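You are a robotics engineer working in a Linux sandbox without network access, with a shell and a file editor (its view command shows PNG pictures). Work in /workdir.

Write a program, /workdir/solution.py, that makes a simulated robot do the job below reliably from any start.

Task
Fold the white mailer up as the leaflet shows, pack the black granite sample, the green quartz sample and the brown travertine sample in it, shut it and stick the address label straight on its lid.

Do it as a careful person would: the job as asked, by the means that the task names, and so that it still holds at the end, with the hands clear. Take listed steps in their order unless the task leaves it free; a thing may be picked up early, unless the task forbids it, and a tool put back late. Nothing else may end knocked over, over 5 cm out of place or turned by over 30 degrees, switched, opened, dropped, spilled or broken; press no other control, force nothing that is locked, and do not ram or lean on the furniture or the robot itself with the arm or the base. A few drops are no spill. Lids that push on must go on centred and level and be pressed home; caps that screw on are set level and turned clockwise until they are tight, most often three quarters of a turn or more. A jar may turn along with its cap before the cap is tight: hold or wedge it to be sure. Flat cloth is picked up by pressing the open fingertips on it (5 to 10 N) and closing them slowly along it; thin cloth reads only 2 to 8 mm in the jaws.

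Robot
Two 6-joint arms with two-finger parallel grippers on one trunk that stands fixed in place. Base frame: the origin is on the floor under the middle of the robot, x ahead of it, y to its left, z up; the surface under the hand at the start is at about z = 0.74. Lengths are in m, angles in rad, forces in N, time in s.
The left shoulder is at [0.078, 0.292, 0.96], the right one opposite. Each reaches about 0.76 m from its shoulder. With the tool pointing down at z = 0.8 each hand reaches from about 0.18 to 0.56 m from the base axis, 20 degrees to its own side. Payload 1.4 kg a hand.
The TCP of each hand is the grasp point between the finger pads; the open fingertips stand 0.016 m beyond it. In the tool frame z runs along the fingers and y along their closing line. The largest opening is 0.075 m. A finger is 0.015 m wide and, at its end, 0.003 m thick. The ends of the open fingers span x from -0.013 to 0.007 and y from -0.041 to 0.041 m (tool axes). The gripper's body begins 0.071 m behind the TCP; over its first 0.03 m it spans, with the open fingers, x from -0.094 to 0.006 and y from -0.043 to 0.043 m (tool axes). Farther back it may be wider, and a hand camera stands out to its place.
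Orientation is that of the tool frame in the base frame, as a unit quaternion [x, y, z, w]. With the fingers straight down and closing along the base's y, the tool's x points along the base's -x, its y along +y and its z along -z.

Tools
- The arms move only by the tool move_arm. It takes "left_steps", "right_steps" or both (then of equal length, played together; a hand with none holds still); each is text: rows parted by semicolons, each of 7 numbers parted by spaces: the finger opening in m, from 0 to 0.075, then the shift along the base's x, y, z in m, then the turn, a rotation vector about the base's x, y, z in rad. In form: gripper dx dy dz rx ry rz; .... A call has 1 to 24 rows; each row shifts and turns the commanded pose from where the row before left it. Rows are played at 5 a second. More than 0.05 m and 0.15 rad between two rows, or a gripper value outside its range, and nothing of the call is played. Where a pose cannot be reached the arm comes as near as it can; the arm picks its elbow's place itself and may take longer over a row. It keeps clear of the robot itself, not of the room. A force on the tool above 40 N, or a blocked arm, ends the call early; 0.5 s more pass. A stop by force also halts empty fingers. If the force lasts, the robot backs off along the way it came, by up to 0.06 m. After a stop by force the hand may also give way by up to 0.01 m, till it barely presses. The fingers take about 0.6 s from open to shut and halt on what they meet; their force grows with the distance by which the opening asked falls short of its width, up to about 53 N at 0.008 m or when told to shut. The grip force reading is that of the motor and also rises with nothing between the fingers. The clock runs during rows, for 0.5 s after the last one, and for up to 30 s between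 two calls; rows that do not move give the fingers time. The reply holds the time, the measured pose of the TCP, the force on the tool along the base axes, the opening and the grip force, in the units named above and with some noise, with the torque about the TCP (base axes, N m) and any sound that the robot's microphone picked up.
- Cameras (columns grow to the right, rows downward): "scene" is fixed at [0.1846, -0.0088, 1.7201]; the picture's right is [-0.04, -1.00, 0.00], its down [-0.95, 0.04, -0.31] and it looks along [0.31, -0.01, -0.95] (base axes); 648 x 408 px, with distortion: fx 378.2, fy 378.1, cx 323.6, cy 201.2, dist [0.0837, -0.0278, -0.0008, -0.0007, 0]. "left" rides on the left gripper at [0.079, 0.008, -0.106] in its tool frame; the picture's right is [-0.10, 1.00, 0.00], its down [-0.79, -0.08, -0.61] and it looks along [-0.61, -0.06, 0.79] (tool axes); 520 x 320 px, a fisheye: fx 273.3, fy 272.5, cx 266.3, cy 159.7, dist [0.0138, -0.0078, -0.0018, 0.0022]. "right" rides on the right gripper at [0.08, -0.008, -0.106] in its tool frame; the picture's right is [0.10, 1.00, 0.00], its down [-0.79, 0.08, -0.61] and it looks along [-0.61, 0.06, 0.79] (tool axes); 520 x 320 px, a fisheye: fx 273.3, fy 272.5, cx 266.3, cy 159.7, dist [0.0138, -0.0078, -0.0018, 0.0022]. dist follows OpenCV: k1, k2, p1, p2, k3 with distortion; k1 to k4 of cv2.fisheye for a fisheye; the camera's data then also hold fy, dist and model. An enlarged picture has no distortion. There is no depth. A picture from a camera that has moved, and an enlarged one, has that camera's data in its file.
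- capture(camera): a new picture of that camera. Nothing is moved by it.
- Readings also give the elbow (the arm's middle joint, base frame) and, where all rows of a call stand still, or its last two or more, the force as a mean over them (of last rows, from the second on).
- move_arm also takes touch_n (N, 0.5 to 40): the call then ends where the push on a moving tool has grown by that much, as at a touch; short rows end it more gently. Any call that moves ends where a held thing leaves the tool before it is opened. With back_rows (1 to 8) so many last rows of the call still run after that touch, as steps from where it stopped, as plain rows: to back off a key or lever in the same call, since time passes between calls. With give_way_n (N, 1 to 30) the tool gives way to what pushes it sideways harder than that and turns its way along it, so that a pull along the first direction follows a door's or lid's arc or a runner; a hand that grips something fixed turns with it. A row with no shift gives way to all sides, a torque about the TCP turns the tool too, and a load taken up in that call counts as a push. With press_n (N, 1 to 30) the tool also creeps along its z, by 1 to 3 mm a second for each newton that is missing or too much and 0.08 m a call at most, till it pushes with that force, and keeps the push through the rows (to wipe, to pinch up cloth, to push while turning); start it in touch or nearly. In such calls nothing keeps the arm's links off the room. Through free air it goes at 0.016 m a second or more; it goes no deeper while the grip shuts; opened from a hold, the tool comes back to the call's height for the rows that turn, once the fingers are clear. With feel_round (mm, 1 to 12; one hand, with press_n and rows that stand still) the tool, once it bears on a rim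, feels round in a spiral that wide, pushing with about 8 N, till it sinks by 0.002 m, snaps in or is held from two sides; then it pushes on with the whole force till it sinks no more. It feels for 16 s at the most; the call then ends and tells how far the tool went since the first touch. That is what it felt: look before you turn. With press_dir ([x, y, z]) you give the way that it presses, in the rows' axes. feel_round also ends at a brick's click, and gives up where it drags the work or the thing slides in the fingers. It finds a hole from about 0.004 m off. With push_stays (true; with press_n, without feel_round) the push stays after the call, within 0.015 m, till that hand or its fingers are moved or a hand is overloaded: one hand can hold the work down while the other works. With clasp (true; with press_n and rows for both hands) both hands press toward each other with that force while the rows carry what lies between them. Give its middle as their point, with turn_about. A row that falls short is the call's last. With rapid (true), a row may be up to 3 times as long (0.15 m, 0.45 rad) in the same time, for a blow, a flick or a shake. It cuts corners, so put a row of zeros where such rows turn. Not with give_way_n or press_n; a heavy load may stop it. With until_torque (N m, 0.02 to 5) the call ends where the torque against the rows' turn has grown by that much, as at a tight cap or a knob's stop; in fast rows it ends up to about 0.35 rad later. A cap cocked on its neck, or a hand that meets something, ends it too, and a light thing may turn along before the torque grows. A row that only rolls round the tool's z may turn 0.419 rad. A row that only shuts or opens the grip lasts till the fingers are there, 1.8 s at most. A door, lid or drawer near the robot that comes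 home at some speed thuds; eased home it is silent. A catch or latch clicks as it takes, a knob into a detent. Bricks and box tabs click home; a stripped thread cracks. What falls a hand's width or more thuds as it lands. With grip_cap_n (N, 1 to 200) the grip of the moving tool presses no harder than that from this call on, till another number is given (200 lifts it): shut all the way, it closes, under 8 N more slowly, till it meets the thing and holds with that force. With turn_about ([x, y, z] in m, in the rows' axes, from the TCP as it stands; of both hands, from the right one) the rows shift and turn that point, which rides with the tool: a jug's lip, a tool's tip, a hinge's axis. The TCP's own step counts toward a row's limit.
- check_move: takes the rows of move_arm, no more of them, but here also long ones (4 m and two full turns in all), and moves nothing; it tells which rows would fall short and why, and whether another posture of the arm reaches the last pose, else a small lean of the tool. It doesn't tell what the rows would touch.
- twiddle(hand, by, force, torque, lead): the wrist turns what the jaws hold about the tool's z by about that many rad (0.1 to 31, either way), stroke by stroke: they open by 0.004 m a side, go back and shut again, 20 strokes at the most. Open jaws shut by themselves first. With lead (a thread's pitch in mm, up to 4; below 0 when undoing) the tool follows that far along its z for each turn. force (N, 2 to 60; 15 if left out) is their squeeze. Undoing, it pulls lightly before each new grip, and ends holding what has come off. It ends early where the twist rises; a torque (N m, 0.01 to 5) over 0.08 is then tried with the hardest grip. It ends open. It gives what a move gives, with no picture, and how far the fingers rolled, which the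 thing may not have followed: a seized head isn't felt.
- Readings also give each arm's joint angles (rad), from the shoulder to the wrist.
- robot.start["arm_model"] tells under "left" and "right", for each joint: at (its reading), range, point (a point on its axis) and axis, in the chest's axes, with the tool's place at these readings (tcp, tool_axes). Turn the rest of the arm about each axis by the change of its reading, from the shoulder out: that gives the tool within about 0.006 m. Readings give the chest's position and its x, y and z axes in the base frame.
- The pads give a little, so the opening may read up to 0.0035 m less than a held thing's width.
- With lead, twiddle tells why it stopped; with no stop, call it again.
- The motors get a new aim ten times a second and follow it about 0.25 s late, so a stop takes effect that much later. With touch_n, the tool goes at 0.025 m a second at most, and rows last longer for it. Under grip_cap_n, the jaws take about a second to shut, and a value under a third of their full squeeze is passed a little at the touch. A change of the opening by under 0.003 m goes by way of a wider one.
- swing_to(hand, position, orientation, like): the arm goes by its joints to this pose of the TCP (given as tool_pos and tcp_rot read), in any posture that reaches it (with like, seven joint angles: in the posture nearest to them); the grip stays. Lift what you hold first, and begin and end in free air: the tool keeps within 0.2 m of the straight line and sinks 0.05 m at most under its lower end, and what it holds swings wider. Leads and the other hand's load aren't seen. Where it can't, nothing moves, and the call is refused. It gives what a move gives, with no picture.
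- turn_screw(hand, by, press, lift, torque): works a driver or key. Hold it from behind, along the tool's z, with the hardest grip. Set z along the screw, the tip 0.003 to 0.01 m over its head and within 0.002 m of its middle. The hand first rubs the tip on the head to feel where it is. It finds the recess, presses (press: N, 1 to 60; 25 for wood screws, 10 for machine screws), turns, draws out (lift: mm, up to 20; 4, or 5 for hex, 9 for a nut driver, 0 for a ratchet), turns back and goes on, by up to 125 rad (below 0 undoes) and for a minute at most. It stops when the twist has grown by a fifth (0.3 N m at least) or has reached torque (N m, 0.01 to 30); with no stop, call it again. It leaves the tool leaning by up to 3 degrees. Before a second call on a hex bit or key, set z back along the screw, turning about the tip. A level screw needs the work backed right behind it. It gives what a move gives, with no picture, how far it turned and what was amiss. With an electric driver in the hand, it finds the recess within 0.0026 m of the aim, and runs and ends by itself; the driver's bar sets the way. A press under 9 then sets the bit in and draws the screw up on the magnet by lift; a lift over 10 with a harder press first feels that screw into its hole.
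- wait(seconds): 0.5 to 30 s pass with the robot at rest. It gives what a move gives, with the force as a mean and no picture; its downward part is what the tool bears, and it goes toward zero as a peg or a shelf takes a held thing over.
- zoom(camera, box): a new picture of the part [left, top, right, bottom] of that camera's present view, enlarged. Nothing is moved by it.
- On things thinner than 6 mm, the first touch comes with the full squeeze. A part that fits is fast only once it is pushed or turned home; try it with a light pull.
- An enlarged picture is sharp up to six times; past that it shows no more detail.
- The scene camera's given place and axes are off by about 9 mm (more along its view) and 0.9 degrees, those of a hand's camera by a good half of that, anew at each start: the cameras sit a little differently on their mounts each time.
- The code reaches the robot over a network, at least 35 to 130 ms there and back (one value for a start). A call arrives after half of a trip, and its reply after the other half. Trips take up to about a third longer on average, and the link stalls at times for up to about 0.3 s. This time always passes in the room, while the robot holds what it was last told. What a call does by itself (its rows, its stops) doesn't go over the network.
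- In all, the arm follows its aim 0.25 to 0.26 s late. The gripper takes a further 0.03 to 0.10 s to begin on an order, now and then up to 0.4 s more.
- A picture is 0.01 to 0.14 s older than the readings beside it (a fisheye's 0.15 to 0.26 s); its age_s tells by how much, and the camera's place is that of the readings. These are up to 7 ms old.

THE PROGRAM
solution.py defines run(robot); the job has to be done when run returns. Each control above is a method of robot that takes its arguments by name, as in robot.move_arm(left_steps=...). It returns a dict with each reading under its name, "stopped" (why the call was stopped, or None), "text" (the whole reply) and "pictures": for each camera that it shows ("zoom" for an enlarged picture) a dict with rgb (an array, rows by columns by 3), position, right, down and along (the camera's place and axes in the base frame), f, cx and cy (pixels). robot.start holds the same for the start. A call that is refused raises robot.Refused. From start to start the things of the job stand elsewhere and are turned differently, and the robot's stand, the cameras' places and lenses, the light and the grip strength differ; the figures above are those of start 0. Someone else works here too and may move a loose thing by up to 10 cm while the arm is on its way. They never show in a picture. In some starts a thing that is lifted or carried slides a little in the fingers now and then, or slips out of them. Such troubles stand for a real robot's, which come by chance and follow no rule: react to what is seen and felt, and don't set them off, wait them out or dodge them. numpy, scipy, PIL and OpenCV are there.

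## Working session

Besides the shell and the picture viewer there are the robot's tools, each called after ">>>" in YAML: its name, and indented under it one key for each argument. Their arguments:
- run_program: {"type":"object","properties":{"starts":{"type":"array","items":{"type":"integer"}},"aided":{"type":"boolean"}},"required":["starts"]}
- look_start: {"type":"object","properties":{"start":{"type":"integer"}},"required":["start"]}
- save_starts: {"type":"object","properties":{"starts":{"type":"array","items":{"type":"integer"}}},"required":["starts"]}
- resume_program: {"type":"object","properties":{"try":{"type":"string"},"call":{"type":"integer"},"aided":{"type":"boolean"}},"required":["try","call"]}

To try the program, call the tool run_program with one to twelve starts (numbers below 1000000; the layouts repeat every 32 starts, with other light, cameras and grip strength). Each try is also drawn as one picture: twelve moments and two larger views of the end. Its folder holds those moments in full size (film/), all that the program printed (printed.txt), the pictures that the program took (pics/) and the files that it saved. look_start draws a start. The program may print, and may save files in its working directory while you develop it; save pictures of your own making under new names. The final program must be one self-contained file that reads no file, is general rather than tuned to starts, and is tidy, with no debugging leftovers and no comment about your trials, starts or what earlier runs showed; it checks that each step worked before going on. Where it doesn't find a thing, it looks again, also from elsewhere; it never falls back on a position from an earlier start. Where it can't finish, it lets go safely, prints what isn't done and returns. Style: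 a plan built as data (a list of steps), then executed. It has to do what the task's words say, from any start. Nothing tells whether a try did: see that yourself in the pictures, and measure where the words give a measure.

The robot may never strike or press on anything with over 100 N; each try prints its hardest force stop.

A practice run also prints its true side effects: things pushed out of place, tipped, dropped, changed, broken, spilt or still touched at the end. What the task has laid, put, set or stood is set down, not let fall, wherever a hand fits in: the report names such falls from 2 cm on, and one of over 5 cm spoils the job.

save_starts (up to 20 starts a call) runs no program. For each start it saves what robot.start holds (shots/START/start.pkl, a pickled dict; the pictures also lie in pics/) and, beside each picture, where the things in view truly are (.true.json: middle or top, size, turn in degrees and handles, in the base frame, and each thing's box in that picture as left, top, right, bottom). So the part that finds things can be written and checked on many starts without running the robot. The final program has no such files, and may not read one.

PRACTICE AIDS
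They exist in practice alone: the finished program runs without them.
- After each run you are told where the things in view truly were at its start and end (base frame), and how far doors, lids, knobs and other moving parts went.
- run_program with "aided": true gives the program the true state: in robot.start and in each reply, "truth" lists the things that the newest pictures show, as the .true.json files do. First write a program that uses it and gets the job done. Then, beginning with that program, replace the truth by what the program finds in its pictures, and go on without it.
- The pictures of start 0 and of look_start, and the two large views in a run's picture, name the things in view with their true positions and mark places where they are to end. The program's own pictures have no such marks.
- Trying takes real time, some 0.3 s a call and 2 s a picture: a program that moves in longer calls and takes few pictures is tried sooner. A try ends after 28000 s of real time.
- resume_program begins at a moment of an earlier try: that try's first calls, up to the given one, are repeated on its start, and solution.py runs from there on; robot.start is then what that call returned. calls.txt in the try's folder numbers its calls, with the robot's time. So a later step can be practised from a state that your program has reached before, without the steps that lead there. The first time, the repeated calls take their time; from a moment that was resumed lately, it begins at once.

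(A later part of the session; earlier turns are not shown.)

View /workdir/runs/105_start162/film.png

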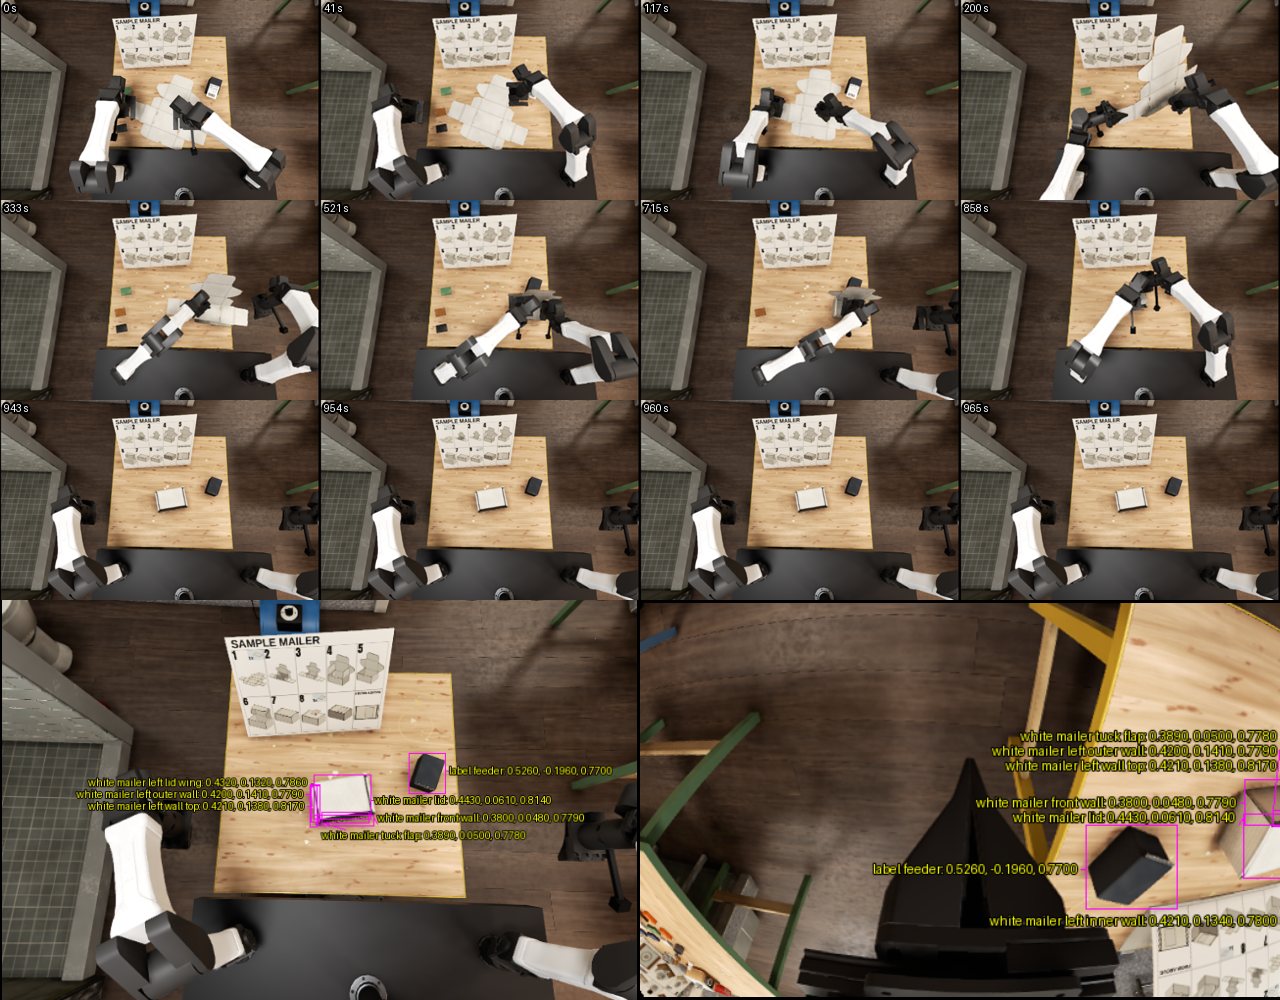

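```bash
cd /workdir; wc -l src/*.py; ls runs/105_start174 runs/105_start162; cut -c1-190 runs/105_start174/log.txt | awk -F'[][ ]' '$2+0>=270 && $2+0<=400' | head -190
```

```text
   215 src/a_geom.py
   312 src/b_arms.py
   458 src/c_eyes.py
   156 src/d_things.py
   194 src/e_ways.py
   170 src/f_job.py
   159 src/g_places.py
   218 src/h_stones.py
   406 src/i_fold.py
   228 src/j_lid.py
    39 src/y_plan.py
  2555 total
runs/105_start162:
calls.txt
ck_030.pkl
ck_035.pkl
ck_040.pkl
ck_041.pkl
ck_042.pkl
ck_043.pkl
ck_050.pkl
ck_051.pkl
ck_060.pkl
ck_061.pkl
ck_062.pkl
ck_070.pkl
ck_080.pkl
ck_090.pkl
ck_100.pkl
ck_101.pkl
ck_102.pkl
ck_103.pkl
ck_104.pkl
ck_105.pkl
ck_106.pkl
ck_110.pkl
film
film.png
keys.txt
log.txt
looks.pkl
pics
printed.txt
solution.py

runs/105_start174:
calls.txt
ck_030.pkl
ck_035.pkl
ck_040.pkl
ck_041.pkl
ck_042.pkl
ck_043.pkl
ck_050.pkl
ck_051.pkl
ck_060.pkl
ck_061.pkl
ck_062.pkl
film
film.png
keys.txt
log.txt
looks.pkl
pics
printed.txt
solution.py
[270 482s] ck 61
[270 482s] == 61 raise_side left cpu34 wall1338
[271 487s]     L (347 192 807) d (0 -1 1 -0 -0 0) F (-2 1 0) g60.5
[273 487s] look l 0.82  (382 -31 -86) front=86 back=86 flap=2 LBE=90 LFE=94 RO=90 RT=88 RI=92 RBE=90 RFE=90
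[274 488s]     L (348 190 806) d (1 0 -1 0 0 -0) F (-2 -0 0) g60.5
[275 489s]     L (347 191 759) d (-0 0 1 0 0 -0) F (-0 0 1) g60.5
[276 490s]     L (347 191 758) d (-1 -0 -1 0 0 0) F (-2 0 0) g60.5
[277 492s]     L (348 190 743) d (0 0 0 0 0 -0) F (-1 0 1) g60.5
[278 494s]     L (348 171 768) d (-2 16 -1 4 0 -1) F (0 4 -1) g60.7
[279 499s]     L (366 172 764) d (-1 19 -2 5 -0 0) F (-1 7 2) g61.0
[280 504s]     L (369 158 791) d (-1 7 -6 2 0 -0) F (1 3 1) g60.5
[281 508s]     L (363 27 867) d (0 4 -2 1 0 -0) F (-1 2 -0) g60.5
[283 514s]     L (357 123 840) d (1 1 -1 0 -0 0) F (-3 -0 1) g60.5
[284 516s]     L (338 163 878) d (-0 1 -4 0 -0 0) F (-1 -0 -0) g60.5
[286 516s] look l 0.82  (383 -35 -87) front=85 back=86 flap=3 LO=42 LI=4 LBE=90 LFE=94 LW=2 RO=90 RT=88 RI=92 RBE=90 RFE=90
[287 518s] ck 62
[287 518s] == 62 lock_side left cpu36 wall1451
[288 519s]     L (335 254 852) d (1 -0 3 -0 -0 -0) F (3 1 0) g75.0
[290 519s] look l 0.75  (383 -35 -86) front=85 back=86 flap=2 LO=42 LT=2 LI=3 LBE=89 LFE=93 RO=90 RT=88 RI=92 RBE=90 RFE=90
[291 521s]     L (334 254 850) d (-0 0 0 0 0 -0) F (-0 1 2) g75.0
[292 522s]     L (362 223 792) d (-0 0 -1 0 0 -0) F (-1 -1 1) g75.0
[293 522s]     L (362 223 792) d (-0 1 -1 -0 -0 0) F (2 -0 -1) g75.0
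[294 528s]     L (375 23 810) d (0 1 1 0 -1 0) F (-1 3 2) g75.0
[295 529s]     L (376 24 795) d (2 -2 1 -0 -1 0) F (-3 2 2) g75.0
[296 531s]     L (377 24 783) d (3 -4 2 -1 -1 0) F (1 -0 1) g58.0
[297 532s]     L (377 29 779) d (3 -2 5 -2 -1 0) F (-1 2 3) g42.1
[298 534s]     L (377 36 773) d (3 -1 5 -2 -1 0) F (-0 1 2) g29.9
[299 535s]     L (376 39 771) d (2 0 5 -2 -1 0) F (1 0 4) g22.8
[300 536s]     SHORT left hand out of reach, approached as far as the arm can: row 3 (row 3: the arm would meet the other arm; short by 0.003 m and 0.035 rad)
[300 536s]     L (377 39 769) d (0 0 0 -0 0 0) F (0 -1 -0) g24.2
[301 537s]     SHORT left hand out of reach, approached as far as the arm can: row 1 (row 1: the arm would meet the other arm; short by 0.009 m and 0.07 rad)
[301 537s]     L (378 39 769) d (0 0 0 -0 0 -0) F (-0 1 6) g19.1
[302 538s]     L (378 44 770) d (0 4 0 2 -0 0) F (-1 0 3) g8.5
[303 539s]     L (378 44 770) d (0 4 0 2 -0 0) F (1 1 3) g8.5
[304 540s]     L (378 44 770) d (0 4 0 1 -0 -0) F (0 -1 1) g9.2
[305 541s]     SHORT left hand out of reach, approached as far as the arm can: row 1 (row 1: the arm would meet the other arm; short by 0.015 m and 0.0 rad)
[305 541s]     L (378 44 770) d (0 0 0 -0 0 0) F (1 0 1) g9.2
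[306 542s]     SHORT left hand out of reach, approached as far as the arm can: row 1 (row 1: the arm would meet the robot's body; short by 0.0 m and 0.0 rad)
[306 542s]     L (378 45 769) d (0 0 0 0 -0 0) F (-2 2 5) g9.2
[307 544s]     heard: click, click
[307 544s]     R (394 -112 753) d (0 0 0 0 -0 0) F (-0 -0 1) g33.6
[307 544s] TROUBLE stopped in row 3 (left hand): the arm was blocked (arm near the other arm); the commanded pose is now the meas lock_side:2284 release:1421 jaws:495 go:475 move:2662 move:4
[307 544s]     L (381 44 761) d (3 -0 -8 0 -1 -0) F (-4 2 12) g9.2
[307 544s]     R (394 -112 753) d (0 0 0 0 -0 0) F (-0 -0 1) g33.6
[309 545s]     L (379 40 755) d (-1 -4 -6 -1 1 0) F (-1 0 2) g36.3
[310 546s]     SHORT left hand out of reach, approached as far as the arm can: row 1 (row 1: the arm would meet the other arm; short by 0.014 m and 0.0 rad)
[310 546s]     L (379 40 755) d (0 0 0 0 -0 -0) F (-0 0 1) g36.3
[311 548s]     R (380 -112 832) d (-0 0 -2 -0 0 0) F (-0 -0 -1) g33.6
[313 555s]     L (280 438 918) d (0 -2 -2 -0 0 1) F (-1 -2 -1) g36.3
[314 558s]     R (279 -440 920) d (-1 0 0 -0 0 -0) F (0 -0 -1) g33.6
[315 558s] look  0.88  (380 -41 -85) front=89 back=83 lid=2 flap=2 LO=86 LT=42 LI=58 LBE=90 LFE=90 RO=90 RT=88 RI=92 RBE=90 RFE=90
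[315 558s] == 60 spread_ears left cpu39 wall1562
[315 558s] == 61 raise_side left cpu39 wall1562
[315 558s] == 62 lock_side left cpu39 wall1562
[316 566s]     R (352 -124 832) d (-1 0 2 0 -0 0) F (-2 -3 -1) g26.5
[320 566s] look r 0.56  (381 -41 -85) front=88 back=84 lid=2 flap=2 LO=89 LT=52 LI=59 LBE=90 LFE=91 RO=89 RT=88 RI=92 RBE=90 RFE=90
[321 568s]     R (354 -123 830) d (0 0 -1 0 -0 -0) F (1 -1 3) g26.5
[322 569s]     R (394 -121 766) d (0 -0 -0 0 -0 -1) F (-1 -1 0) g26.5
[323 571s]     R (394 -121 765) d (1 -0 -1 0 -0 -1) F (-1 -2 1) g11.5
[324 572s]     R (394 -120 752) d (0 0 0 0 -0 0) F (0 0 2) g11.5
[325 574s]     R (394 -120 749) d (-0 -0 -3 -0 0 0) F (-11 -3 29) g11.5
[326 576s]     R (394 -121 750) d (0 -1 0 -0 -0 0) F (-7 -3 24) g8.5
[327 579s]     L (333 178 867) d (-1 1 -0 0 0 -0) F (1 2 -1) g75.0
[329 579s] look l 0.65  (383 -43 -86) front=87 back=84 lid=2 flap=2 LO=88 LT=54 LI=58 LBE=90 LFE=90 RO=90 RT=88 RI=92 RBE=90 RFE=90
[330 580s]     L (338 175 867) d (0 -0 1 -0 -0 0) F (0 -0 1) g75.0
[331 581s]     L (364 134 816) d (-1 -1 0 -0 -0 0) F (0 0 2) g75.0
[332 582s]     L (365 135 816) d (1 -0 -0 -0 0 0) F (-1 -0 -0) g75.0
[333 585s]     L (375 13 809) d (1 -0 1 -0 -0 -0) F (-1 1 1) g75.0
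[334 587s]     L (375 17 792) d (1 -1 -0 -0 -0 -0) F (-1 2 -0) g75.0
[335 588s]     L (375 19 781) d (1 -1 0 -0 0 -0) F (-1 1 0) g58.2
[336 589s]     L (374 22 775) d (1 -2 2 -2 -0 -0) F (-1 1 1) g44.4
[337 591s]     L (374 29 769) d (1 -0 3 -1 -0 0) F (2 -2 -1) g32.2
[338 591s]     L (373 32 766) d (1 2 2 -1 0 0) F (0 -0 1) g24.2
[339 593s]     SHORT left hand out of reach, approached as far as the arm can: row 3 (row 3: the arm would meet the other arm; short by 0.003 m and 0.035 rad)
[339 593s]     L (376 32 765) d (0 0 0 0 -0 0) F (1 -1 -1) g24.2
[340 594s]     SHORT left hand out of reach, approached as far as the arm can: row 1 (row 1: the arm would meet the other arm; short by 0.008 m and 0.087 rad)
[340 594s]     L (375 36 765) d (0 0 0 -0 -0 0) F (0 2 -1) g14.3
[341 595s]     L (375 38 765) d (-0 2 -0 1 -0 0) F (-0 4 0) g8.5
[342 596s]     L (375 38 765) d (-0 2 -0 1 -0 0) F (0 3 -0) g8.5
[343 598s]     L (375 38 765) d (-0 2 -0 1 -0 0) F (0 2 -0) g9.2
[344 598s]     SHORT left hand out of reach, approached as far as the arm can: row 1 (row 1: the arm would meet the other arm; short by 0.015 m and 0.0 rad)
[344 598s]     L (375 38 765) d (0 0 0 -0 0 0) F (0 4 -0) g9.2
[345 599s]     SHORT left hand out of reach, approached as far as the arm can: row 1 (row 1: the arm would meet the robot's body; short by 0.0 m and 0.0 rad)
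[345 599s]     L (375 38 765) d (0 0 0 0 -0 0) F (-0 2 1) g9.2
[346 601s]     R (401 -114 752) d (7 6 2 1 -1 0) F (-4 2 20) g33.1
[347 602s]     R (369 -123 850) d (-1 -1 -7 -0 0 0) F (2 1 -0) g33.6
[348 604s]     L (378 33 751) d (3 -5 -14 -1 -1 -0) F (-2 1 -0) g16.3
[349 605s]     L (379 32 751) d (3 -7 -13 -2 -0 -0) F (1 0 0) g8.5
[350 606s]     L (379 32 751) d (4 -6 -13 -2 -1 -0) F (0 -1 -0) g9.2
[351 608s]     L (379 32 746) d (4 -6 -18 -1 -1 -1) F (-4 2 21) g9.2
[352 610s]     L (381 29 747) d (1 -4 0 -1 -0 -0) F (-2 2 17) g16.3
[353 611s]     L (381 30 747) d (1 -3 1 -0 -0 -0) F (-2 1 19) g8.5
[354 612s]     L (380 29 747) d (1 -3 0 -0 -0 -0) F (-2 1 16) g9.2
[355 614s]     L (381 30 747) d (2 -3 0 -0 -0 -1) F (-2 1 19) g9.2
[356 616s]     L (382 26 747) d (1 -4 0 -1 -0 0) F (-3 0 18) g16.6
[357 617s]     L (382 28 747) d (1 -1 0 -0 -0 -0) F (-3 2 18) g8.5
[358 618s]     L (382 29 747) d (1 -1 0 -0 -0 0) F (-3 0 19) g9.2
[359 620s]     L (382 29 746) d (1 -1 -0 -0 -0 -0) F (-5 3 20) g9.2
[360 622s]     L (383 26 747) d (1 -3 0 -0 -0 -0) F (-2 1 19) g16.1
[360 622s] TROUBLE the left side has not clicked home lock_side:2287
[360 622s]     L (383 26 747) d (1 -3 0 -0 -0 -0) F (-2 1 19) g16.1
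[360 622s]     R (370 -123 851) d (-1 -1 -7 -0 0 0) F (-0 -1 0) g33.6
[362 623s]     L (383 24 747) d (0 -2 -0 -1 -0 0) F (-3 -0 19) g36.1
[363 625s]     L (366 31 818) d (-4 5 -11 0 1 1) F (0 -1 -2) g36.1
[364 629s]     L (280 440 921) d (-0 0 1 0 -0 1) F (2 1 -1) g36.1
[365 633s]     R (280 -441 921) d (-0 -1 1 -0 0 -0) F (-0 1 -1) g33.6
[366 633s] look  0.88  (388 -50 -85) front=88 back=83 lid=2 flap=2 LO=85 LT=44 LI=61 LBE=90 LFE=90 RO=90 RT=88 RI=92 RBE=90 RFE=90
[366 633s] == 60 spread_ears left cpu43 wall1752
[366 633s] == 61 raise_side left cpu43 wall1752
[366 633s] == 62 lock_side left cpu43 wall1752
[367 640s]     R (362 -131 832) d (1 1 1 0 -0 0) F (2 1 0) g26.5
[371 640s] look r 0.58  (389 -50 -85) front=88 back=83 lid=2 flap=2 LO=89 LT=51 LI=61 LBE=89 LFE=91 LW=2 RO=89 RT=88 RI=92 RBE=90 RFE=90
[372 642s]     R (361 -133 829) d (-1 -1 -1 -0 0 0) F (1 1 1) g26.5
[373 644s]     R (402 -131 765) d (0 -2 -2 -0 -0 -0) F (-2 -0 1) g26.5
[374 645s]     R (401 -131 765) d (0 -2 -1 -0 -0 -0) F (1 -0 -0) g11.5
[375 647s]     R (402 -130 752) d (0 0 0 0 0 -0) F (0 2 1) g11.5
[376 649s]     R (401 -131 748) d (-0 -0 -4 -0 0 0) F (-10 -3 32) g11.7
[377 650s]     R (402 -130 750) d (1 1 1 0 -0 0) F (-4 -3 25) g8.5
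[378 653s]     L (342 169 867) d (0 0 -0 0 -0 -0) F (3 1 0) g75.0
[382 653s] look l 0.57  (392 -52 -85) front=87 back=84 lid=2 flap=2 LO=88 LT=56 LI=59 LBE=80 LFE=91 RO=90 RT=88 RI=92 RBE=90 RFE=90
[383 655s]     L (346 167 865) d (-0 -1 -0 0 0 0) F (-1 1 0) g75.0
[384 656s]     L (373 125 816) d (-0 -1 1 -0 0 -0) F (-2 1 2) g75.0
[385 657s]     L (373 126 815) d (-0 0 -0 -0 0 0) F (-1 0 -0) g75.0
[386 661s]     L (383 5 809) d (0 -0 1 -0 -0 -0) F (-2 2 1) g75.0
[387 662s]     L (382 9 792) d (-0 0 -0 -0 0 0) F (-2 3 1) g75.0
[388 664s]     L (383 11 780) d (1 0 -0 -0 -0 0) F (2 -2 -0) g58.0
[389 665s]     L (383 14 774) d (1 -1 2 -1 -0 0) F (-1 1 -0) g43.9
[390 667s]     L (382 21 767) d (1 1 0 -0 -0 0) F (-2 2 0) g32.0
[391 668s]     L (382 24 765) d (0 2 1 -0 -0 0) F (2 -3 -2) g23.9
[392 669s]     L (386 23 765) d (-7 -0 -1 -1 4 0) F (2 -1 -1) g24.2
[393 670s]     L (387 29 765) d (-5 1 0 -0 4 0) F (1 -2 -1) g14.0
[394 671s]     L (386 31 765) d (-6 3 -0 -0 4 0) F (-2 2 0) g8.5
[395 672s]     L (386 31 765) d (-6 3 -0 -0 4 0) F (-2 2 -0) g8.5
[396 673s]     L (386 31 765) d (-6 3 -0 -0 4 0) F (0 1 -0) g9.2
[397 674s]     L (387 32 764) d (0 0 0 0 0 0) F (-0 0 0) g9.2
[398 676s]     L (391 32 748) d (4 0 -16 0 -1 -0) F (-4 3 13) g9.2
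[399 678s]     R (407 -126 753) d (5 4 4 1 -1 0) F (-1 -0 4) g33.4
[400 679s]     R (380 -130 858) d (2 2 1 0 -1 1) F (0 0 -2) g33.6
```

```bash
cd /workdir; grep -n "^def \|^class " src/i_fold.py src/g_places.py; sed -n '/^def raise_side/,$p' src/i_fold.py
```

```text
src/i_fold.py:10:def bear_down(job, hand, T, force):
src/i_fold.py:18:def slide_once(job, goal):
src/i_fold.py:62:def slide_blank(job):
src/i_fold.py:71:def hold_base(job, hand, others):
src/i_fold.py:89:def get_under(job, hand, then):
src/i_fold.py:108:def lift_blank(job):
src/i_fold.py:118:def take_up(job):
src/i_fold.py:124:def carry(job, T):
src/i_fold.py:132:def fold_front(job):
src/i_fold.py:165:def fold_back(job):
src/i_fold.py:177:def lower_blank(job):
src/i_fold.py:190:def leave_blank(job):
src/i_fold.py:198:def fold_ends(job):
src/i_fold.py:217:def fold_ear(job, hand, end):
src/i_fold.py:244:def hold_side(job, hand):
src/i_fold.py:258:def spread_ears(job, hand):
src/i_fold.py:273:def raise_side(job, hand):
src/i_fold.py:292:def lean_on_ear(job, hand):
src/i_fold.py:306:def brace_walls(job, hand):
src/i_fold.py:346:def rolled(job, hand):
src/i_fold.py:350:def roll_side(job, hand):
src/i_fold.py:369:def lock_side(job, hand):
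src/g_places.py:11:def grid(xs, ys, yaws, z=TABLE + CARD / 2):
src/g_places.py:15:def moved(places, points):
src/g_places.py:19:def apart(A, B):
src/g_places.py:24:def over_stones(balls, radii, middles):
src/g_places.py:32:class Work:
src/g_places.py:70:def piled(box, heights, step=5):
src/g_places.py:74:def taking_up(hand):
src/g_places.py:79:def twisting(hand):
src/g_places.py:87:def toppling(hand):
src/g_places.py:97:def folding_sides(carrier):
src/g_places.py:106:def shutting(tucker):
src/g_places.py:113:def shutting_place(tucker):
src/g_places.py:117:def slide_way(job, goal):
src/g_places.py:131:def best_places(job):
def raise_side(job, hand):
    """Lifts a side chain and creases it at the base."""
    arms, outer = job.arms, hand + " outer"
    if job.box.angles[outer] > 25:
        return
    if OTHER[hand] in job.locked:
        hold_side(job, OTHER[hand])
    else:
        hold_base(job, OTHER[hand], SCOOP_UNDER + [chain_push(100)])
    get_under(job, hand, [scoop(35, 35, 50, 0, 0, 6)])
    job.bending = {outer: 46}
    arms.go(hand, *job.on(hand, [chain_push(angle) for angle in (30, 45, 60, 75, 90 if job.locked else 100)]), step=15)
    arms.wait(4)
    arms.go(hand, *job.on(hand, [chain_push(angle) for angle in (80, 60, 40)]), step=15)
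    arms.back_off(hand, 60)
    job.check_bend(hand)
    require(job.box.angles[outer] > 25, "the %s side has not stayed up" % hand)


def lean_on_ear(job, hand):
    """Straddles both ears of a side and bears on the front one with the palm, so that the front wall goes with the hand."""
    arms = job.arms
    job.release()
    job.approach(hand, brace(job.box.angles["front"], 86, 75), 36)
    front = job.box.angles["front"]
    arms.go(hand, job.on(hand, brace(front, 86, 15)), step=15)
    arms.settle({hand: job.on(hand, brace(front, 86, 13))})
    job.holder = (hand, "loose")
    require(arms.touch(hand, 35), "the %s hand does not find the front ear" % hand)
    arms.press(hand, 10, job.box.pose[:3, :3] @ (-3 * SIDE[hand], max(0, 74 - front), 0))
    job.eyes.expect({"front": 84, hand + " front ear": 88}, 5)


def brace_walls(job, hand):
    """Sets the front and the back wall nearly upright and holds them so by this hand's two ears."""
    arms, other = job.arms, OTHER[hand]

    def off(end):
        return UPRIGHT[end] - job.box.angles[end]

    for _ in range(3):
        lean_on_ear(job, hand)
        job.approach(other, up(60, ear_grip(job.box.angles["back"], 84)), 32)
        job.eyes.see_front()
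        told, lag = job.box.angles["back"], 2.5
        arms.go(other, job.on(other, ear_grip(told, (job.box.angles[other + " back ear"] + 90) / 2)), step=12)
        arms.go(other, *[job.on(other, ear_grip(told))] * 4, gap=0, grip_cap_n=200)
        require(1 < arms.opening(other) < 5, "the %s hand has missed the back ear" % other)
        for _ in range(5):
            if abs(off("front")) > 1.3:
                arms.press(hand, 10, job.box.pose[:3, 1] * off("front") * 1.1)
            if abs(off("back")) > 1.3:
                angles = np.linspace(told, min(told + off("back") + lag, 100), 4)[1:]
                arms.go(other, *job.on(other, [ear_grip(angle) for angle in angles]), step=6)
                told, lag = angles[-1], 0
            job.eyes.expect({**UPRIGHT, other + " back ear": 90, other + " front ear": 87}, 3)
            job.look(slide=3)
            job.eyes.see_front()
            if max(abs(off(end)) for end in ENDS) < 1.8:
                break
        arms.jaws(hand, 0)
        arms.jaws(other, 22)
        arms.go(other, behind(30, arms.aim[other]), up(60, behind(50, arms.aim[other])))
        job.eyes.expect({hand + " back ear": 90, other + " back ear": 86}, 3)
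        job.look(other, slide=3)
        job.eyes.see_front()
        if all(82.5 < job.box.angles[end] < 91.5 for end in ENDS):
            return
        job.release()
        job.eyes.expect({"front": 72, "back": 66}, 6, or_as_before=True)
    raise Trouble("the walls do not stay upright")


def rolled(job, hand):
    return min(job.box.angles[hand + " outer"], job.box.angles[hand + " inner"]) > 80


def roll_side(job, hand):
    """Rolls a side chain over the ears and curls it down inside them."""
    arms = job.arms
    if job.locked:
        hold_side(job, OTHER[hand])
    else:
        brace_walls(job, OTHER[hand])
    arms.heard = ""
    curled = sum(job.box.angles[hand + " " + name] for name in CHAIN) > 112
    outside, *way = ROLL_AGAIN if curled else [ROLL_OUTSIDE] + ROLL_OVER
    job.approach(hand, behind(70, outside), WIDE)
    arms.go(hand, job.on(hand, outside))
    arms.settle({hand: job.on(hand, outside)})
    job.bending = {hand + " outer": 65, hand + " top": 55, hand + " inner": 60}
    arms.go(hand, *job.on(hand, way), step=12)
    for T, gap in zip(job.on(hand, ROLL_DOWN), CURL_GAPS):
        arms.go(hand, T, gap=gap, step=8, grip_cap_n=25)


def lock_side(job, hand):
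    """Squeezes a rolled side flat, so that its tabs are over their slots, then eases the grip and bears down till they click."""
    arms, sprung = job.arms, {hand + " outer": 55, hand + " top": 48, hand + " inner": 64}
    if rolled(job, hand):
        job.approach(hand, behind(75, SIDE_SEAT), 30)
    else:
        roll_side(job, hand)
    arms.go(hand, job.on(hand, shift(-5, 0, 0) @ SIDE_SEAT), step=10)
    arms.go(hand, *[job.on(hand, SIDE_SEAT)] * 2, gap=14, grip_cap_n=200)
    job.bending = {hand + " outer": 90, hand + " top": 75, hand + " inner": 102}
    for out in (4, 8):
        arms.jaws(hand, 0, grip_cap_n=200)
        if arms.opening(hand) < 12:
            break
        arms.jaws(hand, 30)
        arms.follow({hand: [job.on(hand, shift(out, 0, 0) @ SIDE_SEAT)]}, slack=12)
    for first, ease in ((True, 7), (False, 4), (False, 12), (False, 7)):
        arms.grip(hand, 5, 12, "the side")
        job.bending = sprung
        job.eyes.expect({hand + " outer": 90, hand + " top": 70, hand + " inner": 109, **{hand + " %s ear" % end: 90 for end in ENDS}}, 2)
        arms.jaws(hand, 0, grip_cap_n=ease)
        if first:
            arms.touch(hand, 30, 10)
        arms.press(hand, 18)
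        if "click" in arms.heard:
            break
        if job.locked:
            job.release()
        arms.jaws(hand, 16)
    else:
        raise Trouble("the %s side has not clicked home" % hand)
    job.bending = {}
    job.eyes.fix({hand + " outer": 90, hand + " top": 88, hand + " inner": 92, **{hand + " %s ear" % end: 90 for end in ENDS}})
    job.eyes.loose.update(dict.fromkeys(ENDS, 0.4))
    job.locked.append(hand)
    arms.grip(hand, 5, 12, "the side")
    job.release()
    job.holder = (hand, "side")
```

```bash
cd /workdir; cut -c1-170 runs/105_start174/log.txt | awk -F'[][ ]' '$2+0>=400' | head -90; sed -n '/^def hold_side/,/^def raise_side/p' src/i_fold.py; cat src/g_places.py; grep -c "would meet the other arm" runs/10[345]_start*/log.txt
```

```text
[400 679s]     R (380 -130 858) d (2 2 1 0 -1 1) F (0 0 -2) g33.6
[401 681s]     L (391 29 747) d (1 -3 -1 -1 -0 -0) F (-3 2 19) g16.3
[402 682s]     L (391 31 747) d (1 -2 -1 -0 -0 -1) F (-4 4 20) g8.5
[403 683s]     L (392 31 747) d (1 -2 -1 -0 -0 -1) F (-1 1 20) g9.2
[404 686s]     L (391 31 747) d (1 -2 -1 -0 -0 -1) F (-3 0 19) g9.2
[405 687s]     L (392 28 747) d (1 -3 0 -0 -0 -0) F (-2 1 18) g16.3
[406 688s]     L (392 30 747) d (0 -1 0 0 -0 -0) F (-1 2 19) g8.5
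[407 689s]     L (392 31 747) d (1 -0 0 -0 -0 -0) F (-1 1 18) g9.2
[408 692s]     L (392 30 747) d (1 -1 0 -0 -0 0) F (-1 -1 19) g9.2
[409 693s]     L (392 28 747) d (0 -3 0 -1 0 0) F (-2 2 18) g16.1
[410 694s]     L (392 29 747) d (0 -1 0 -0 0 -0) F (-1 2 17) g8.5
[411 695s]     L (392 29 747) d (0 -2 0 -0 0 -0) F (-2 3 18) g9.2
[412 698s]     L (392 29 747) d (0 -2 -0 -0 0 -0) F (-3 3 21) g9.2
[413 699s]     L (393 26 747) d (1 -3 1 -1 -0 0) F (-2 0 20) g16.1
[413 699s] TROUBLE the left side has not clicked home lock_side:2287
[413 699s]     L (393 26 747) d (1 -3 1 -1 -0 0) F (-2 0 20) g16.1
[413 699s]     R (380 -130 859) d (3 2 2 0 -1 1) F (1 0 0) g33.6
[415 700s]     L (393 25 747) d (0 -1 -0 -0 -0 0) F (-2 1 18) g36.1
[416 702s]     L (374 32 818) d (-7 6 -12 1 2 1) F (1 0 -1) g36.1
[417 706s]     L (280 441 921) d (0 1 1 0 -0 0) F (-0 0 -1) g36.1
[418 710s]     R (281 -440 919) d (1 -0 -1 -0 -0 -0) F (0 0 -1) g33.6
[419 710s] look  0.90  (394 -47 -84) front=88 back=83 lid=2 flap=2 LO=85 LT=45 LI=61 LBE=90 LFE=90 RO=90 RT=88 RI=92 RBE=90 RFE=90
[419 710s] == 60 spread_ears left cpu48 wall1887
[419 710s] == 61 raise_side left cpu48 wall1887
[419 710s] == 62 lock_side left cpu48 wall1887
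[420 717s]     R (367 -131 832) d (-1 -1 1 -0 0 0) F (-1 -1 1) g26.5
[422 717s] look r 0.66  (395 -47 -84) front=88 back=83 lid=2 flap=2 LO=89 LT=52 LI=62 LBE=91 LFE=91 RO=89 RT=88 RI=92 RBE=90 RFE=90
[423 718s]     R (368 -129 830) d (-1 -0 0 0 0 0) F (-0 -1 2) g26.5
[424 720s]     R (408 -125 766) d (-0 1 -0 -0 0 0) F (-1 -1 0) g26.5
[425 721s]     R (409 -125 766) d (0 1 -1 -0 0 -0) F (0 1 -0) g11.5
[426 723s]     R (409 -125 752) d (0 0 0 0 0 0) F (0 2 2) g11.5
[427 725s]     R (409 -125 749) d (-0 0 -3 0 0 0) F (-10 -4 29) g11.5
[428 726s]     R (409 -125 749) d (0 0 0 0 -0 0) F (-5 -4 25) g8.5
[429 730s]     L (345 172 866) d (-0 1 -1 0 -0 0) F (1 -1 0) g75.0
[431 730s] look l 0.64  (397 -48 -84) front=87 back=84 flap=2 LO=87 LT=55 LI=60 LBE=91 LFE=90 RO=89 RT=88 RI=92 RBE=90 RFE=90
[432 731s]     L (346 168 866) d (-1 -1 1 0 0 -0) F (-1 -0 0) g75.0
[433 732s]     L (373 128 817) d (-1 -1 1 -0 0 -0) F (-1 0 1) g75.0
[434 733s]     L (375 129 815) d (1 -0 -0 0 0 -0) F (-2 0 0) g75.0
[435 736s]     L (388 9 808) d (1 0 0 -0 -0 0) F (-2 2 -0) g75.0
[436 738s]     L (387 12 792) d (1 -1 -0 -0 -0 -0) F (-2 2 0) g75.0
[437 740s]     L (387 13 780) d (1 -2 -0 -0 0 -0) F (-2 1 0) g58.0
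[438 741s]     L (387 17 776) d (1 -1 3 -2 -0 -0) F (-2 2 -0) g43.9
[439 742s]     L (385 23 769) d (0 -0 3 -2 -0 -0) F (-3 2 -0) g31.7
[440 743s]     L (385 28 768) d (1 2 3 -1 -0 -0) F (2 -2 1) g23.9
[441 744s]     L (395 28 766) d (-1 1 1 -2 0 -0) F (2 -2 -1) g23.9
[442 745s]     L (395 34 767) d (0 2 1 -1 0 -0) F (1 -1 -1) g13.8
[443 746s]     L (395 35 766) d (-0 3 1 -1 0 -0) F (-0 -1 1) g8.7
[444 748s]     L (395 35 766) d (-0 3 1 -1 0 -0) F (0 -1 1) g8.7
[445 749s]     L (395 35 766) d (-1 3 1 -1 -0 -0) F (2 -2 1) g9.4
[446 750s]     L (395 36 765) d (0 0 0 -0 -0 0) F (-0 -1 0) g9.4
[447 752s]     L (399 37 751) d (3 1 -15 1 -1 0) F (-4 4 18) g9.2
[448 754s]     R (413 -120 753) d (5 5 3 1 -1 0) F (-0 0 4) g33.4
[449 755s]     R (387 -126 858) d (2 1 0 0 -1 0) F (1 0 -1) g33.6
[450 756s]     L (400 33 751) d (1 -4 0 -1 -0 -1) F (-4 1 19) g16.3
[451 758s]     L (400 33 751) d (1 -3 -0 -1 -0 -1) F (-3 3 18) g8.5
[452 759s]     L (401 34 751) d (2 -3 0 -1 -0 -0) F (-3 3 16) g9.2
[453 761s]     L (401 34 751) d (2 -3 -0 -1 -0 -0) F (-3 2 19) g9.2
[454 763s]     L (401 31 751) d (0 -3 0 -1 -0 0) F (-4 2 18) g16.3
[455 764s]     L (401 33 751) d (1 -1 0 -0 -0 -0) F (-2 1 21) g8.5
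[456 765s]     L (401 33 751) d (1 -1 0 -0 -0 -0) F (-4 3 19) g9.2
[457 767s]     L (401 33 751) d (1 -1 0 -0 -0 -0) F (-3 3 19) g9.2
[458 768s]     L (402 29 751) d (1 -4 1 -1 -0 0) F (-2 -0 17) g15.9
[459 770s]     L (403 31 751) d (1 -2 0 -0 -0 0) F (-2 0 18) g8.5
[460 771s]     L (403 30 751) d (1 -2 1 -0 -0 0) F (-2 1 18) g9.2
[461 773s]     L (403 30 751) d (2 -2 0 -0 -0 0) F (-4 2 20) g9.2
[462 775s]     L (403 28 751) d (0 -3 0 -1 -0 0) F (-1 0 18) g16.3
[462 775s] TROUBLE the left side has not clicked home lock_side:2287
[462 775s]     L (403 28 751) d (0 -3 0 -1 -0 0) F (-1 0 18) g16.3
[462 775s]     R (387 -126 859) d (2 1 1 0 -1 0) F (1 -1 -0) g33.6
[464 776s]     L (404 27 751) d (0 -1 0 -0 -0 0) F (-2 1 16) g36.3
[465 778s]     L (380 35 819) d (-9 7 -13 1 2 1) F (1 0 -1) g36.3
[466 782s]     L (279 440 921) d (-1 -0 1 0 0 -0) F (-1 -0 -0) g36.3
[467 786s]     R (279 -441 920) d (-1 -1 -0 -0 0 0) F (-0 0 -1) g33.6
[468 786s] look  0.89  (400 -43 -82) front=88 back=83 lid=2 flap=3 LO=85 LT=47 LI=64 LBE=90 LFE=90 RO=89 RT=88 RI=92 RBE=90 RFE=90
def hold_side(job, hand):
    """Grips a finished side and bears down on it."""
    if job.holder == (hand, "side"):
        return
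    job.release()
    job.approach(hand, behind(75, SIDE_SEAT), 26)
    job.arms.go(hand, job.on(hand, SIDE_SEAT), step=15)
    job.arms.jaws(hand, 11)
    job.arms.touch(hand, 30)
    job.arms.press(hand, 16)
    job.arms.grip(hand, 5, 12, "the side")
    job.holder = (hand, "side")


def spread_ears(job, hand):
    """Pushes both ears of the second side in again, once the first side keeps their walls upright."""
    arms, ears = job.arms, ["%s %s ear" % (hand, end) for end in EAR_LEANS]
    if job.box.angles[hand + " outer"] > 25:
        return
    hold_side(job, OTHER[hand])
    job.approach(hand, up(60, ears_spread(50)[0]), 28)
    for angles, pause in (((50, 70, 90, 105, 120, 135, 150, 160), 6), ((150, 135, 120, 105, 90, 70), 0.5)):
        poses, gaps = zip(*map(ears_spread, angles))
        arms.go(hand, *job.on(hand, poses), gap=gaps, step=8)
        arms.wait(pause)
    arms.lift(hand, 70)
    job.eyes.expect(dict.fromkeys(ears, 90), 6)


def raise_side(job, hand):


# ---------------------------------------------------------------- where to work

STANDING = {"front": 77, "back": 60}
BOXED = FLAT.bent({**{name: 90 for name in CREASES if "wing" not in name}, "lid": 0, "flap": 0})
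SHUT = FLAT.bent(dict.fromkeys(CREASES, 90))
WING_SLANTS = (56, 42)


def grid(xs, ys, yaws, z=TABLE + CARD / 2):
    return np.array([lying(x, y, yaw, z) for x in xs for y in ys for yaw in yaws])


def moved(places, points):
    return points @ np.swapaxes(places[:, :3, :3], 1, 2) + places[:, None, :3, 3]


def apart(A, B):
    """How far a mailer has to go from one pose to another."""
    return np.linalg.norm((A - B)[..., :2, 3], axis=-1) + 170 * np.linalg.norm((A - B)[..., :2, 0], axis=-1)


def over_stones(balls, radii, middles):
    """The free space between balls and samples that lie at these spots."""
    low = (balls[..., 2] - radii < TABLE + STONE[2] + 25).reshape(-1, len(radii)).any(0)
    balls, radii = balls[..., None, low, :], radii[low]
    beside = np.linalg.norm(balls[..., :2] - middles[:, None], axis=-1) - np.hypot(*STONE[:2]) / 2
    return (np.hypot(np.maximum(beside, 0), np.maximum(balls[..., 2] - TABLE - STONE[2], 0)) - radii).min(-1, initial=99)


class Work:
    """A piece of work at the origin: points that the card sweeps, points that need the table, and poses of the hands.

    The side chains that a finger has to get under should not end right at the table's edge.
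    """

    def __init__(self, card, feet, ways, scooped=()):
        self.card, self.feet, self.ways = card, np.array(feet, float), [(hand, np.array(poses)) for hand, poses in ways]
        self.ends = np.array([(SIDE[hand] * CHAIN_END, 0, 0) for hand in scooped]).reshape(-1, 3)

    def sweep(self, places):
        """The balls that cover the card and the arms at these places, and their radii."""
        arms = [balls_at(hand, joints_for(hand, places[:, None] @ poses)[0], SCOOP_GAP).reshape(len(places), -1, 3) for hand, poses in self.ways]
        return (np.concatenate([moved(places, self.card)] + arms, 1),
                np.r_[np.zeros(len(self.card)), np.tile(RADII, sum(len(poses) for _, poses in self.ways))])

    def ease(self, job, places, care=1):
        """How well the work fits at these places; samples that are in its way count against it."""
        spare = np.min([job.arms.spare(hand, places[:, None] @ poses).min(1) for hand, poses in self.ways], 0)
        ease = np.minimum(spare, job.table.room(moved(places, self.feet)).min(1) / 2)
        ease = np.minimum(ease, 4 + np.abs(job.table.room(moved(places, self.ends)) - 10).min(1, initial=99) / 6)
        tree = cKDTree(job.table.points(without=STONES))
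        stones = np.array([pose[:2, 3] for pose in job.table.stones.values()]).reshape(-1, 2)
        in_way = np.full(len(places), 99.0)
        for part in np.array_split(np.flatnonzero(ease > min(ease.max(), 8) - 8), 1 + len(places) // 40):
            if len(part):
                balls, radii = self.sweep(places[part])
                free = np.minimum(tree.query(balls, distance_upper_bound=80)[0] - 6, before_chest(balls, radii)) - radii
                ease[part] = np.min([ease[part], 0.8 * free.min(1), 2 * free.min(1) + 6], 0)
                free = over_stones(balls, radii, stones)
                in_way[part] = 1.2 * (free < 10).sum(1) + np.maximum(4 - free, 0) @ [name in job.stuck for name in job.table.stones]
        return np.minimum(ease, 8) + np.minimum(ease, 20) / 5 - care * in_way

    def best(self, job, places, costs=0):
        scores = self.ease(job, places) - costs
        return places[scores.argmax()], scores.max()


def piled(box, heights, step=5):
    return np.vstack([box.points()[::step] + UP * height for height in heights])


def taking_up(hand):
    poses = [scoop(-14, 60), scoop(-14, 0), *SCOOP_UP, *SCOOP_UNDER, *SCOOP_GRIP, chain_grip(), *chain_arc()[2:4]]
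    return Work(piled(FLAT, (0, 60), 3), [(-40 * SIDE[hand], 20, 0), (130 * SIDE[hand], 20, 0)], [(hand, sided(hand, np.array(poses)))], [hand])


def twisting(hand):
    shares, other = np.linspace(0, 1, 5), OTHER[hand]
    grips = carried(hand, [twist(share) for share in shares])
    boxes = [hanging(FLAT.bent({"front": 135 * share}), hand, grip) for share, grip in zip(shares, grips)]
    fronts = [placed(box, other, front_grip(facing(box, other))) for box in boxes]
    return Work(np.vstack([box.points()[::5] for box in boxes]), [(500, 0, 0)], [(hand, grips), (other, [behind(70, fronts[0])] + fronts)])


def toppling(hand):
    def bearing(pose):
        pitch, height = np.degrees(np.arctan2(-pose[2, 1], pose[2, 2])), apply(pose, (0, 54, 0))[2] - TABLE
        return Mailer(pose, {"front": 77, "back": max(0, pitch - np.degrees(np.arcsin(min(height / 247, 1))))}).points()[::4]

    card = [bearing(pose) * (1, SIDE[hand], 1) for pose in TOPPLE[1:] + RIGHTING]
    card += [hanging(FLAT.bent({"front": 77}), hand, grip).points()[::4] for grip in carried(hand, [TOPPLE[0], RIGHTING[-1]])]
    return Work(np.vstack(card), [(x, y, 0) for x in (150, 250) for y in (-60, 60)], [(hand, carried(hand, TOPPLE + RIGHTING))])


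def folding_sides(carrier):
    box = FLAT.bent(STANDING)
    both = [ear_push(box, end, angle) for end in EAR_LEANS for angle in (0, 75, 145)] + [ear_push(box, end, 0, 28) for end in EAR_LEANS]
    both += [scoop(-14, 0), *SCOOP_UNDER, chain_push(30), chain_push(90), behind(70, ROLL_OUTSIDE), ROLL_OUTSIDE, *ROLL_OVER[1::2], SIDE_SEAT]
    own = {R: [ear_grip(60), ear_grip(97)], L: [brace(73), brace(93), ears_spread(50)[0], ears_spread(160)[0]]}
    own[carrier] += [chain_grip(), behind(55, chain_grip())]
    return Work(piled(box, (0, 60), 3), along_outline(rectangle(150, 80), 200), [(hand, sided(hand, np.array(both + own[hand]))) for hand in SIDE], SIDE)


def shutting(tucker):
    own = {tucker: [flap_grip(BOXED, 0), flap_grip(BOXED, 66), flap_push(BOXED, 64, 112)], OTHER[tucker]: [lid_push(BOXED, 38), lid_push(BOXED, 90)]}
    for hand, slant in zip(own, WING_SLANTS):
        own[hand] += [wing_grip(BOXED, wing, lid, slant) for wing, lid in ((0, 0), (94, 0), (94, 40))]
    return Work(BOXED.points()[::3], along_outline(rectangle(150, 80), 200), [(hand, sided(hand, np.array(poses))) for hand, poses in own.items()])


def shutting_place(tucker):
    return lying(425, -72 * SIDE[tucker], -90)


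def slide_way(job, goal):
    """Poses through which the flat blank slides to a goal clear of the feeder and the leaflet, with the points that it sweeps."""
    start, tree, rim = job.box.pose, cKDTree(job.table.points(without=STONES)), FLAT.points()[::3]
    wanted = min(18, tree.query(moved(np.array([start, goal]), rim))[0].min() - 4)
    vias = np.r_[[goal], grid(np.arange(300, 481, 30), np.arange(-90, 151, 30), [yaw_of(blend(start, goal, share)) for share in (0, 0.5, 1)])]
    vias = vias[tree.query(moved(vias, rim), distance_upper_bound=20)[0].min(1) > wanted]
    for via in vias[np.argsort(apart(start, vias) + 1.1 * apart(vias, goal))[:30]]:
        steps = [blend(a, b, share) for a, b in ((start, via), (via, goal)) for share in np.linspace(0, 1, 2 + int(apart(a, b) / 20))]
        swept = moved(np.array(steps), rim).reshape(-1, 3)
        if tree.query(swept, distance_upper_bound=20)[0].min() > wanted:
            return [via, goal], swept
    return None, None


def best_places(job):
    """The least ease of the work, the hand that carries the blank, the way it is slid, the places, and balls that cover all of it."""
    options = []
    for hand in SIDE:
        starts = np.r_[[job.box.pose], grid(np.r_[330:371:10, 390:471:20], np.arange(-90, 151, 30), np.arange(-114, -71, 6))]
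        far = apart(starts, job.box.pose)
        scores = taking_up(hand).ease(job, starts) - np.where(far > 1, 3 + far / 100, 0)
        for i in np.argsort(-scores)[:8]:
            slide, swept = slide_way(job, starts[i]) if i else ([], NOTHING)
            if slide is not None:
                break
        else:
            continue
        sides = grid(np.arange(345, 451, 15), np.arange(-150, 211, 15), (-100, -95, -90, -85, -80))
        drift = np.min([apart(sides, shift(-15, 0, 0) @ shutting_place(tucker)) for tucker in SIDE], 0)
        works = {"start": (taking_up(hand), starts[i], scores[i])}
        for name, work, places, costs in (
                ("twist", twisting(hand), grid((20, 0, -20, -40), (0, -40, 40), [0], 30), 0),
                ("topple", toppling(hand), grid(np.arange(310, 441, 15), SIDE[hand] * np.arange(-60, 91, 15), SIDE[hand] * np.arange(-20, 6, 4), 0), 0),
                ("sides", folding_sides(hand), sides, drift / 60)):
            works[name] = (work, *work.best(job, places, costs))
        scores = [score for _, _, score in works.values()]
        options.append((min(scores) + np.mean(scores), hand, slide, swept, works))
    require(options, "there is no room to work in")
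    _, hand, slide, swept, works = max(options, key=lambda option: option[0])
    sweeps = [work.sweep(place[None]) for work, place, _ in works.values()] + [(swept[None], np.zeros(len(swept)))]
    needed = np.concatenate([balls[0] for balls, _ in sweeps]), np.concatenate([radii for _, radii in sweeps])
    ease = min(work.ease(job, place[None], 0)[0] for work, place, _ in works.values())
    return ease, hand, slide, {name: place for name, (_, place, _) in works.items()}, needed
runs/103_start128/log.txt:0
runs/103_start129/log.txt:0
runs/103_start130/log.txt:0
runs/103_start131/log.txt:0
runs/103_start132/log.txt:0
runs/103_start133/log.txt:0
runs/103_start134/log.txt:0
runs/103_start28/log.txt:0
runs/103_start29/log.txt:0
runs/103_start30/log.txt:0
runs/103_start31/log.txt:0
runs/103_start53/log.txt:0
runs/104_start160/log.txt:0
runs/104_start161/log.txt:0
runs/104_start162/log.txt:0
runs/104_start163/log.txt:0
runs/104_start164/log.txt:0
runs/104_start165/log.txt:0
runs/104_start166/log.txt:0
runs/104_start53/log.txt:0
runs/104_start60/log.txt:0
runs/104_start61/log.txt:0
runs/104_start62/log.txt:0
runs/104_start63/log.txt:0
runs/105_start160/log.txt:0
runs/105_start162/log.txt:0
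runs/105_start165/log.txt:0
runs/105_start167/log.txt:0
runs/105_start168/log.txt:0
runs/105_start169/log.txt:0
runs/105_start170/log.txt:0
runs/105_start171/log.txt:0
runs/105_start172/log.txt:6
runs/105_start173/log.txt:3
runs/105_start174/log.txt:7
runs/105_start188/log.txt:0
```

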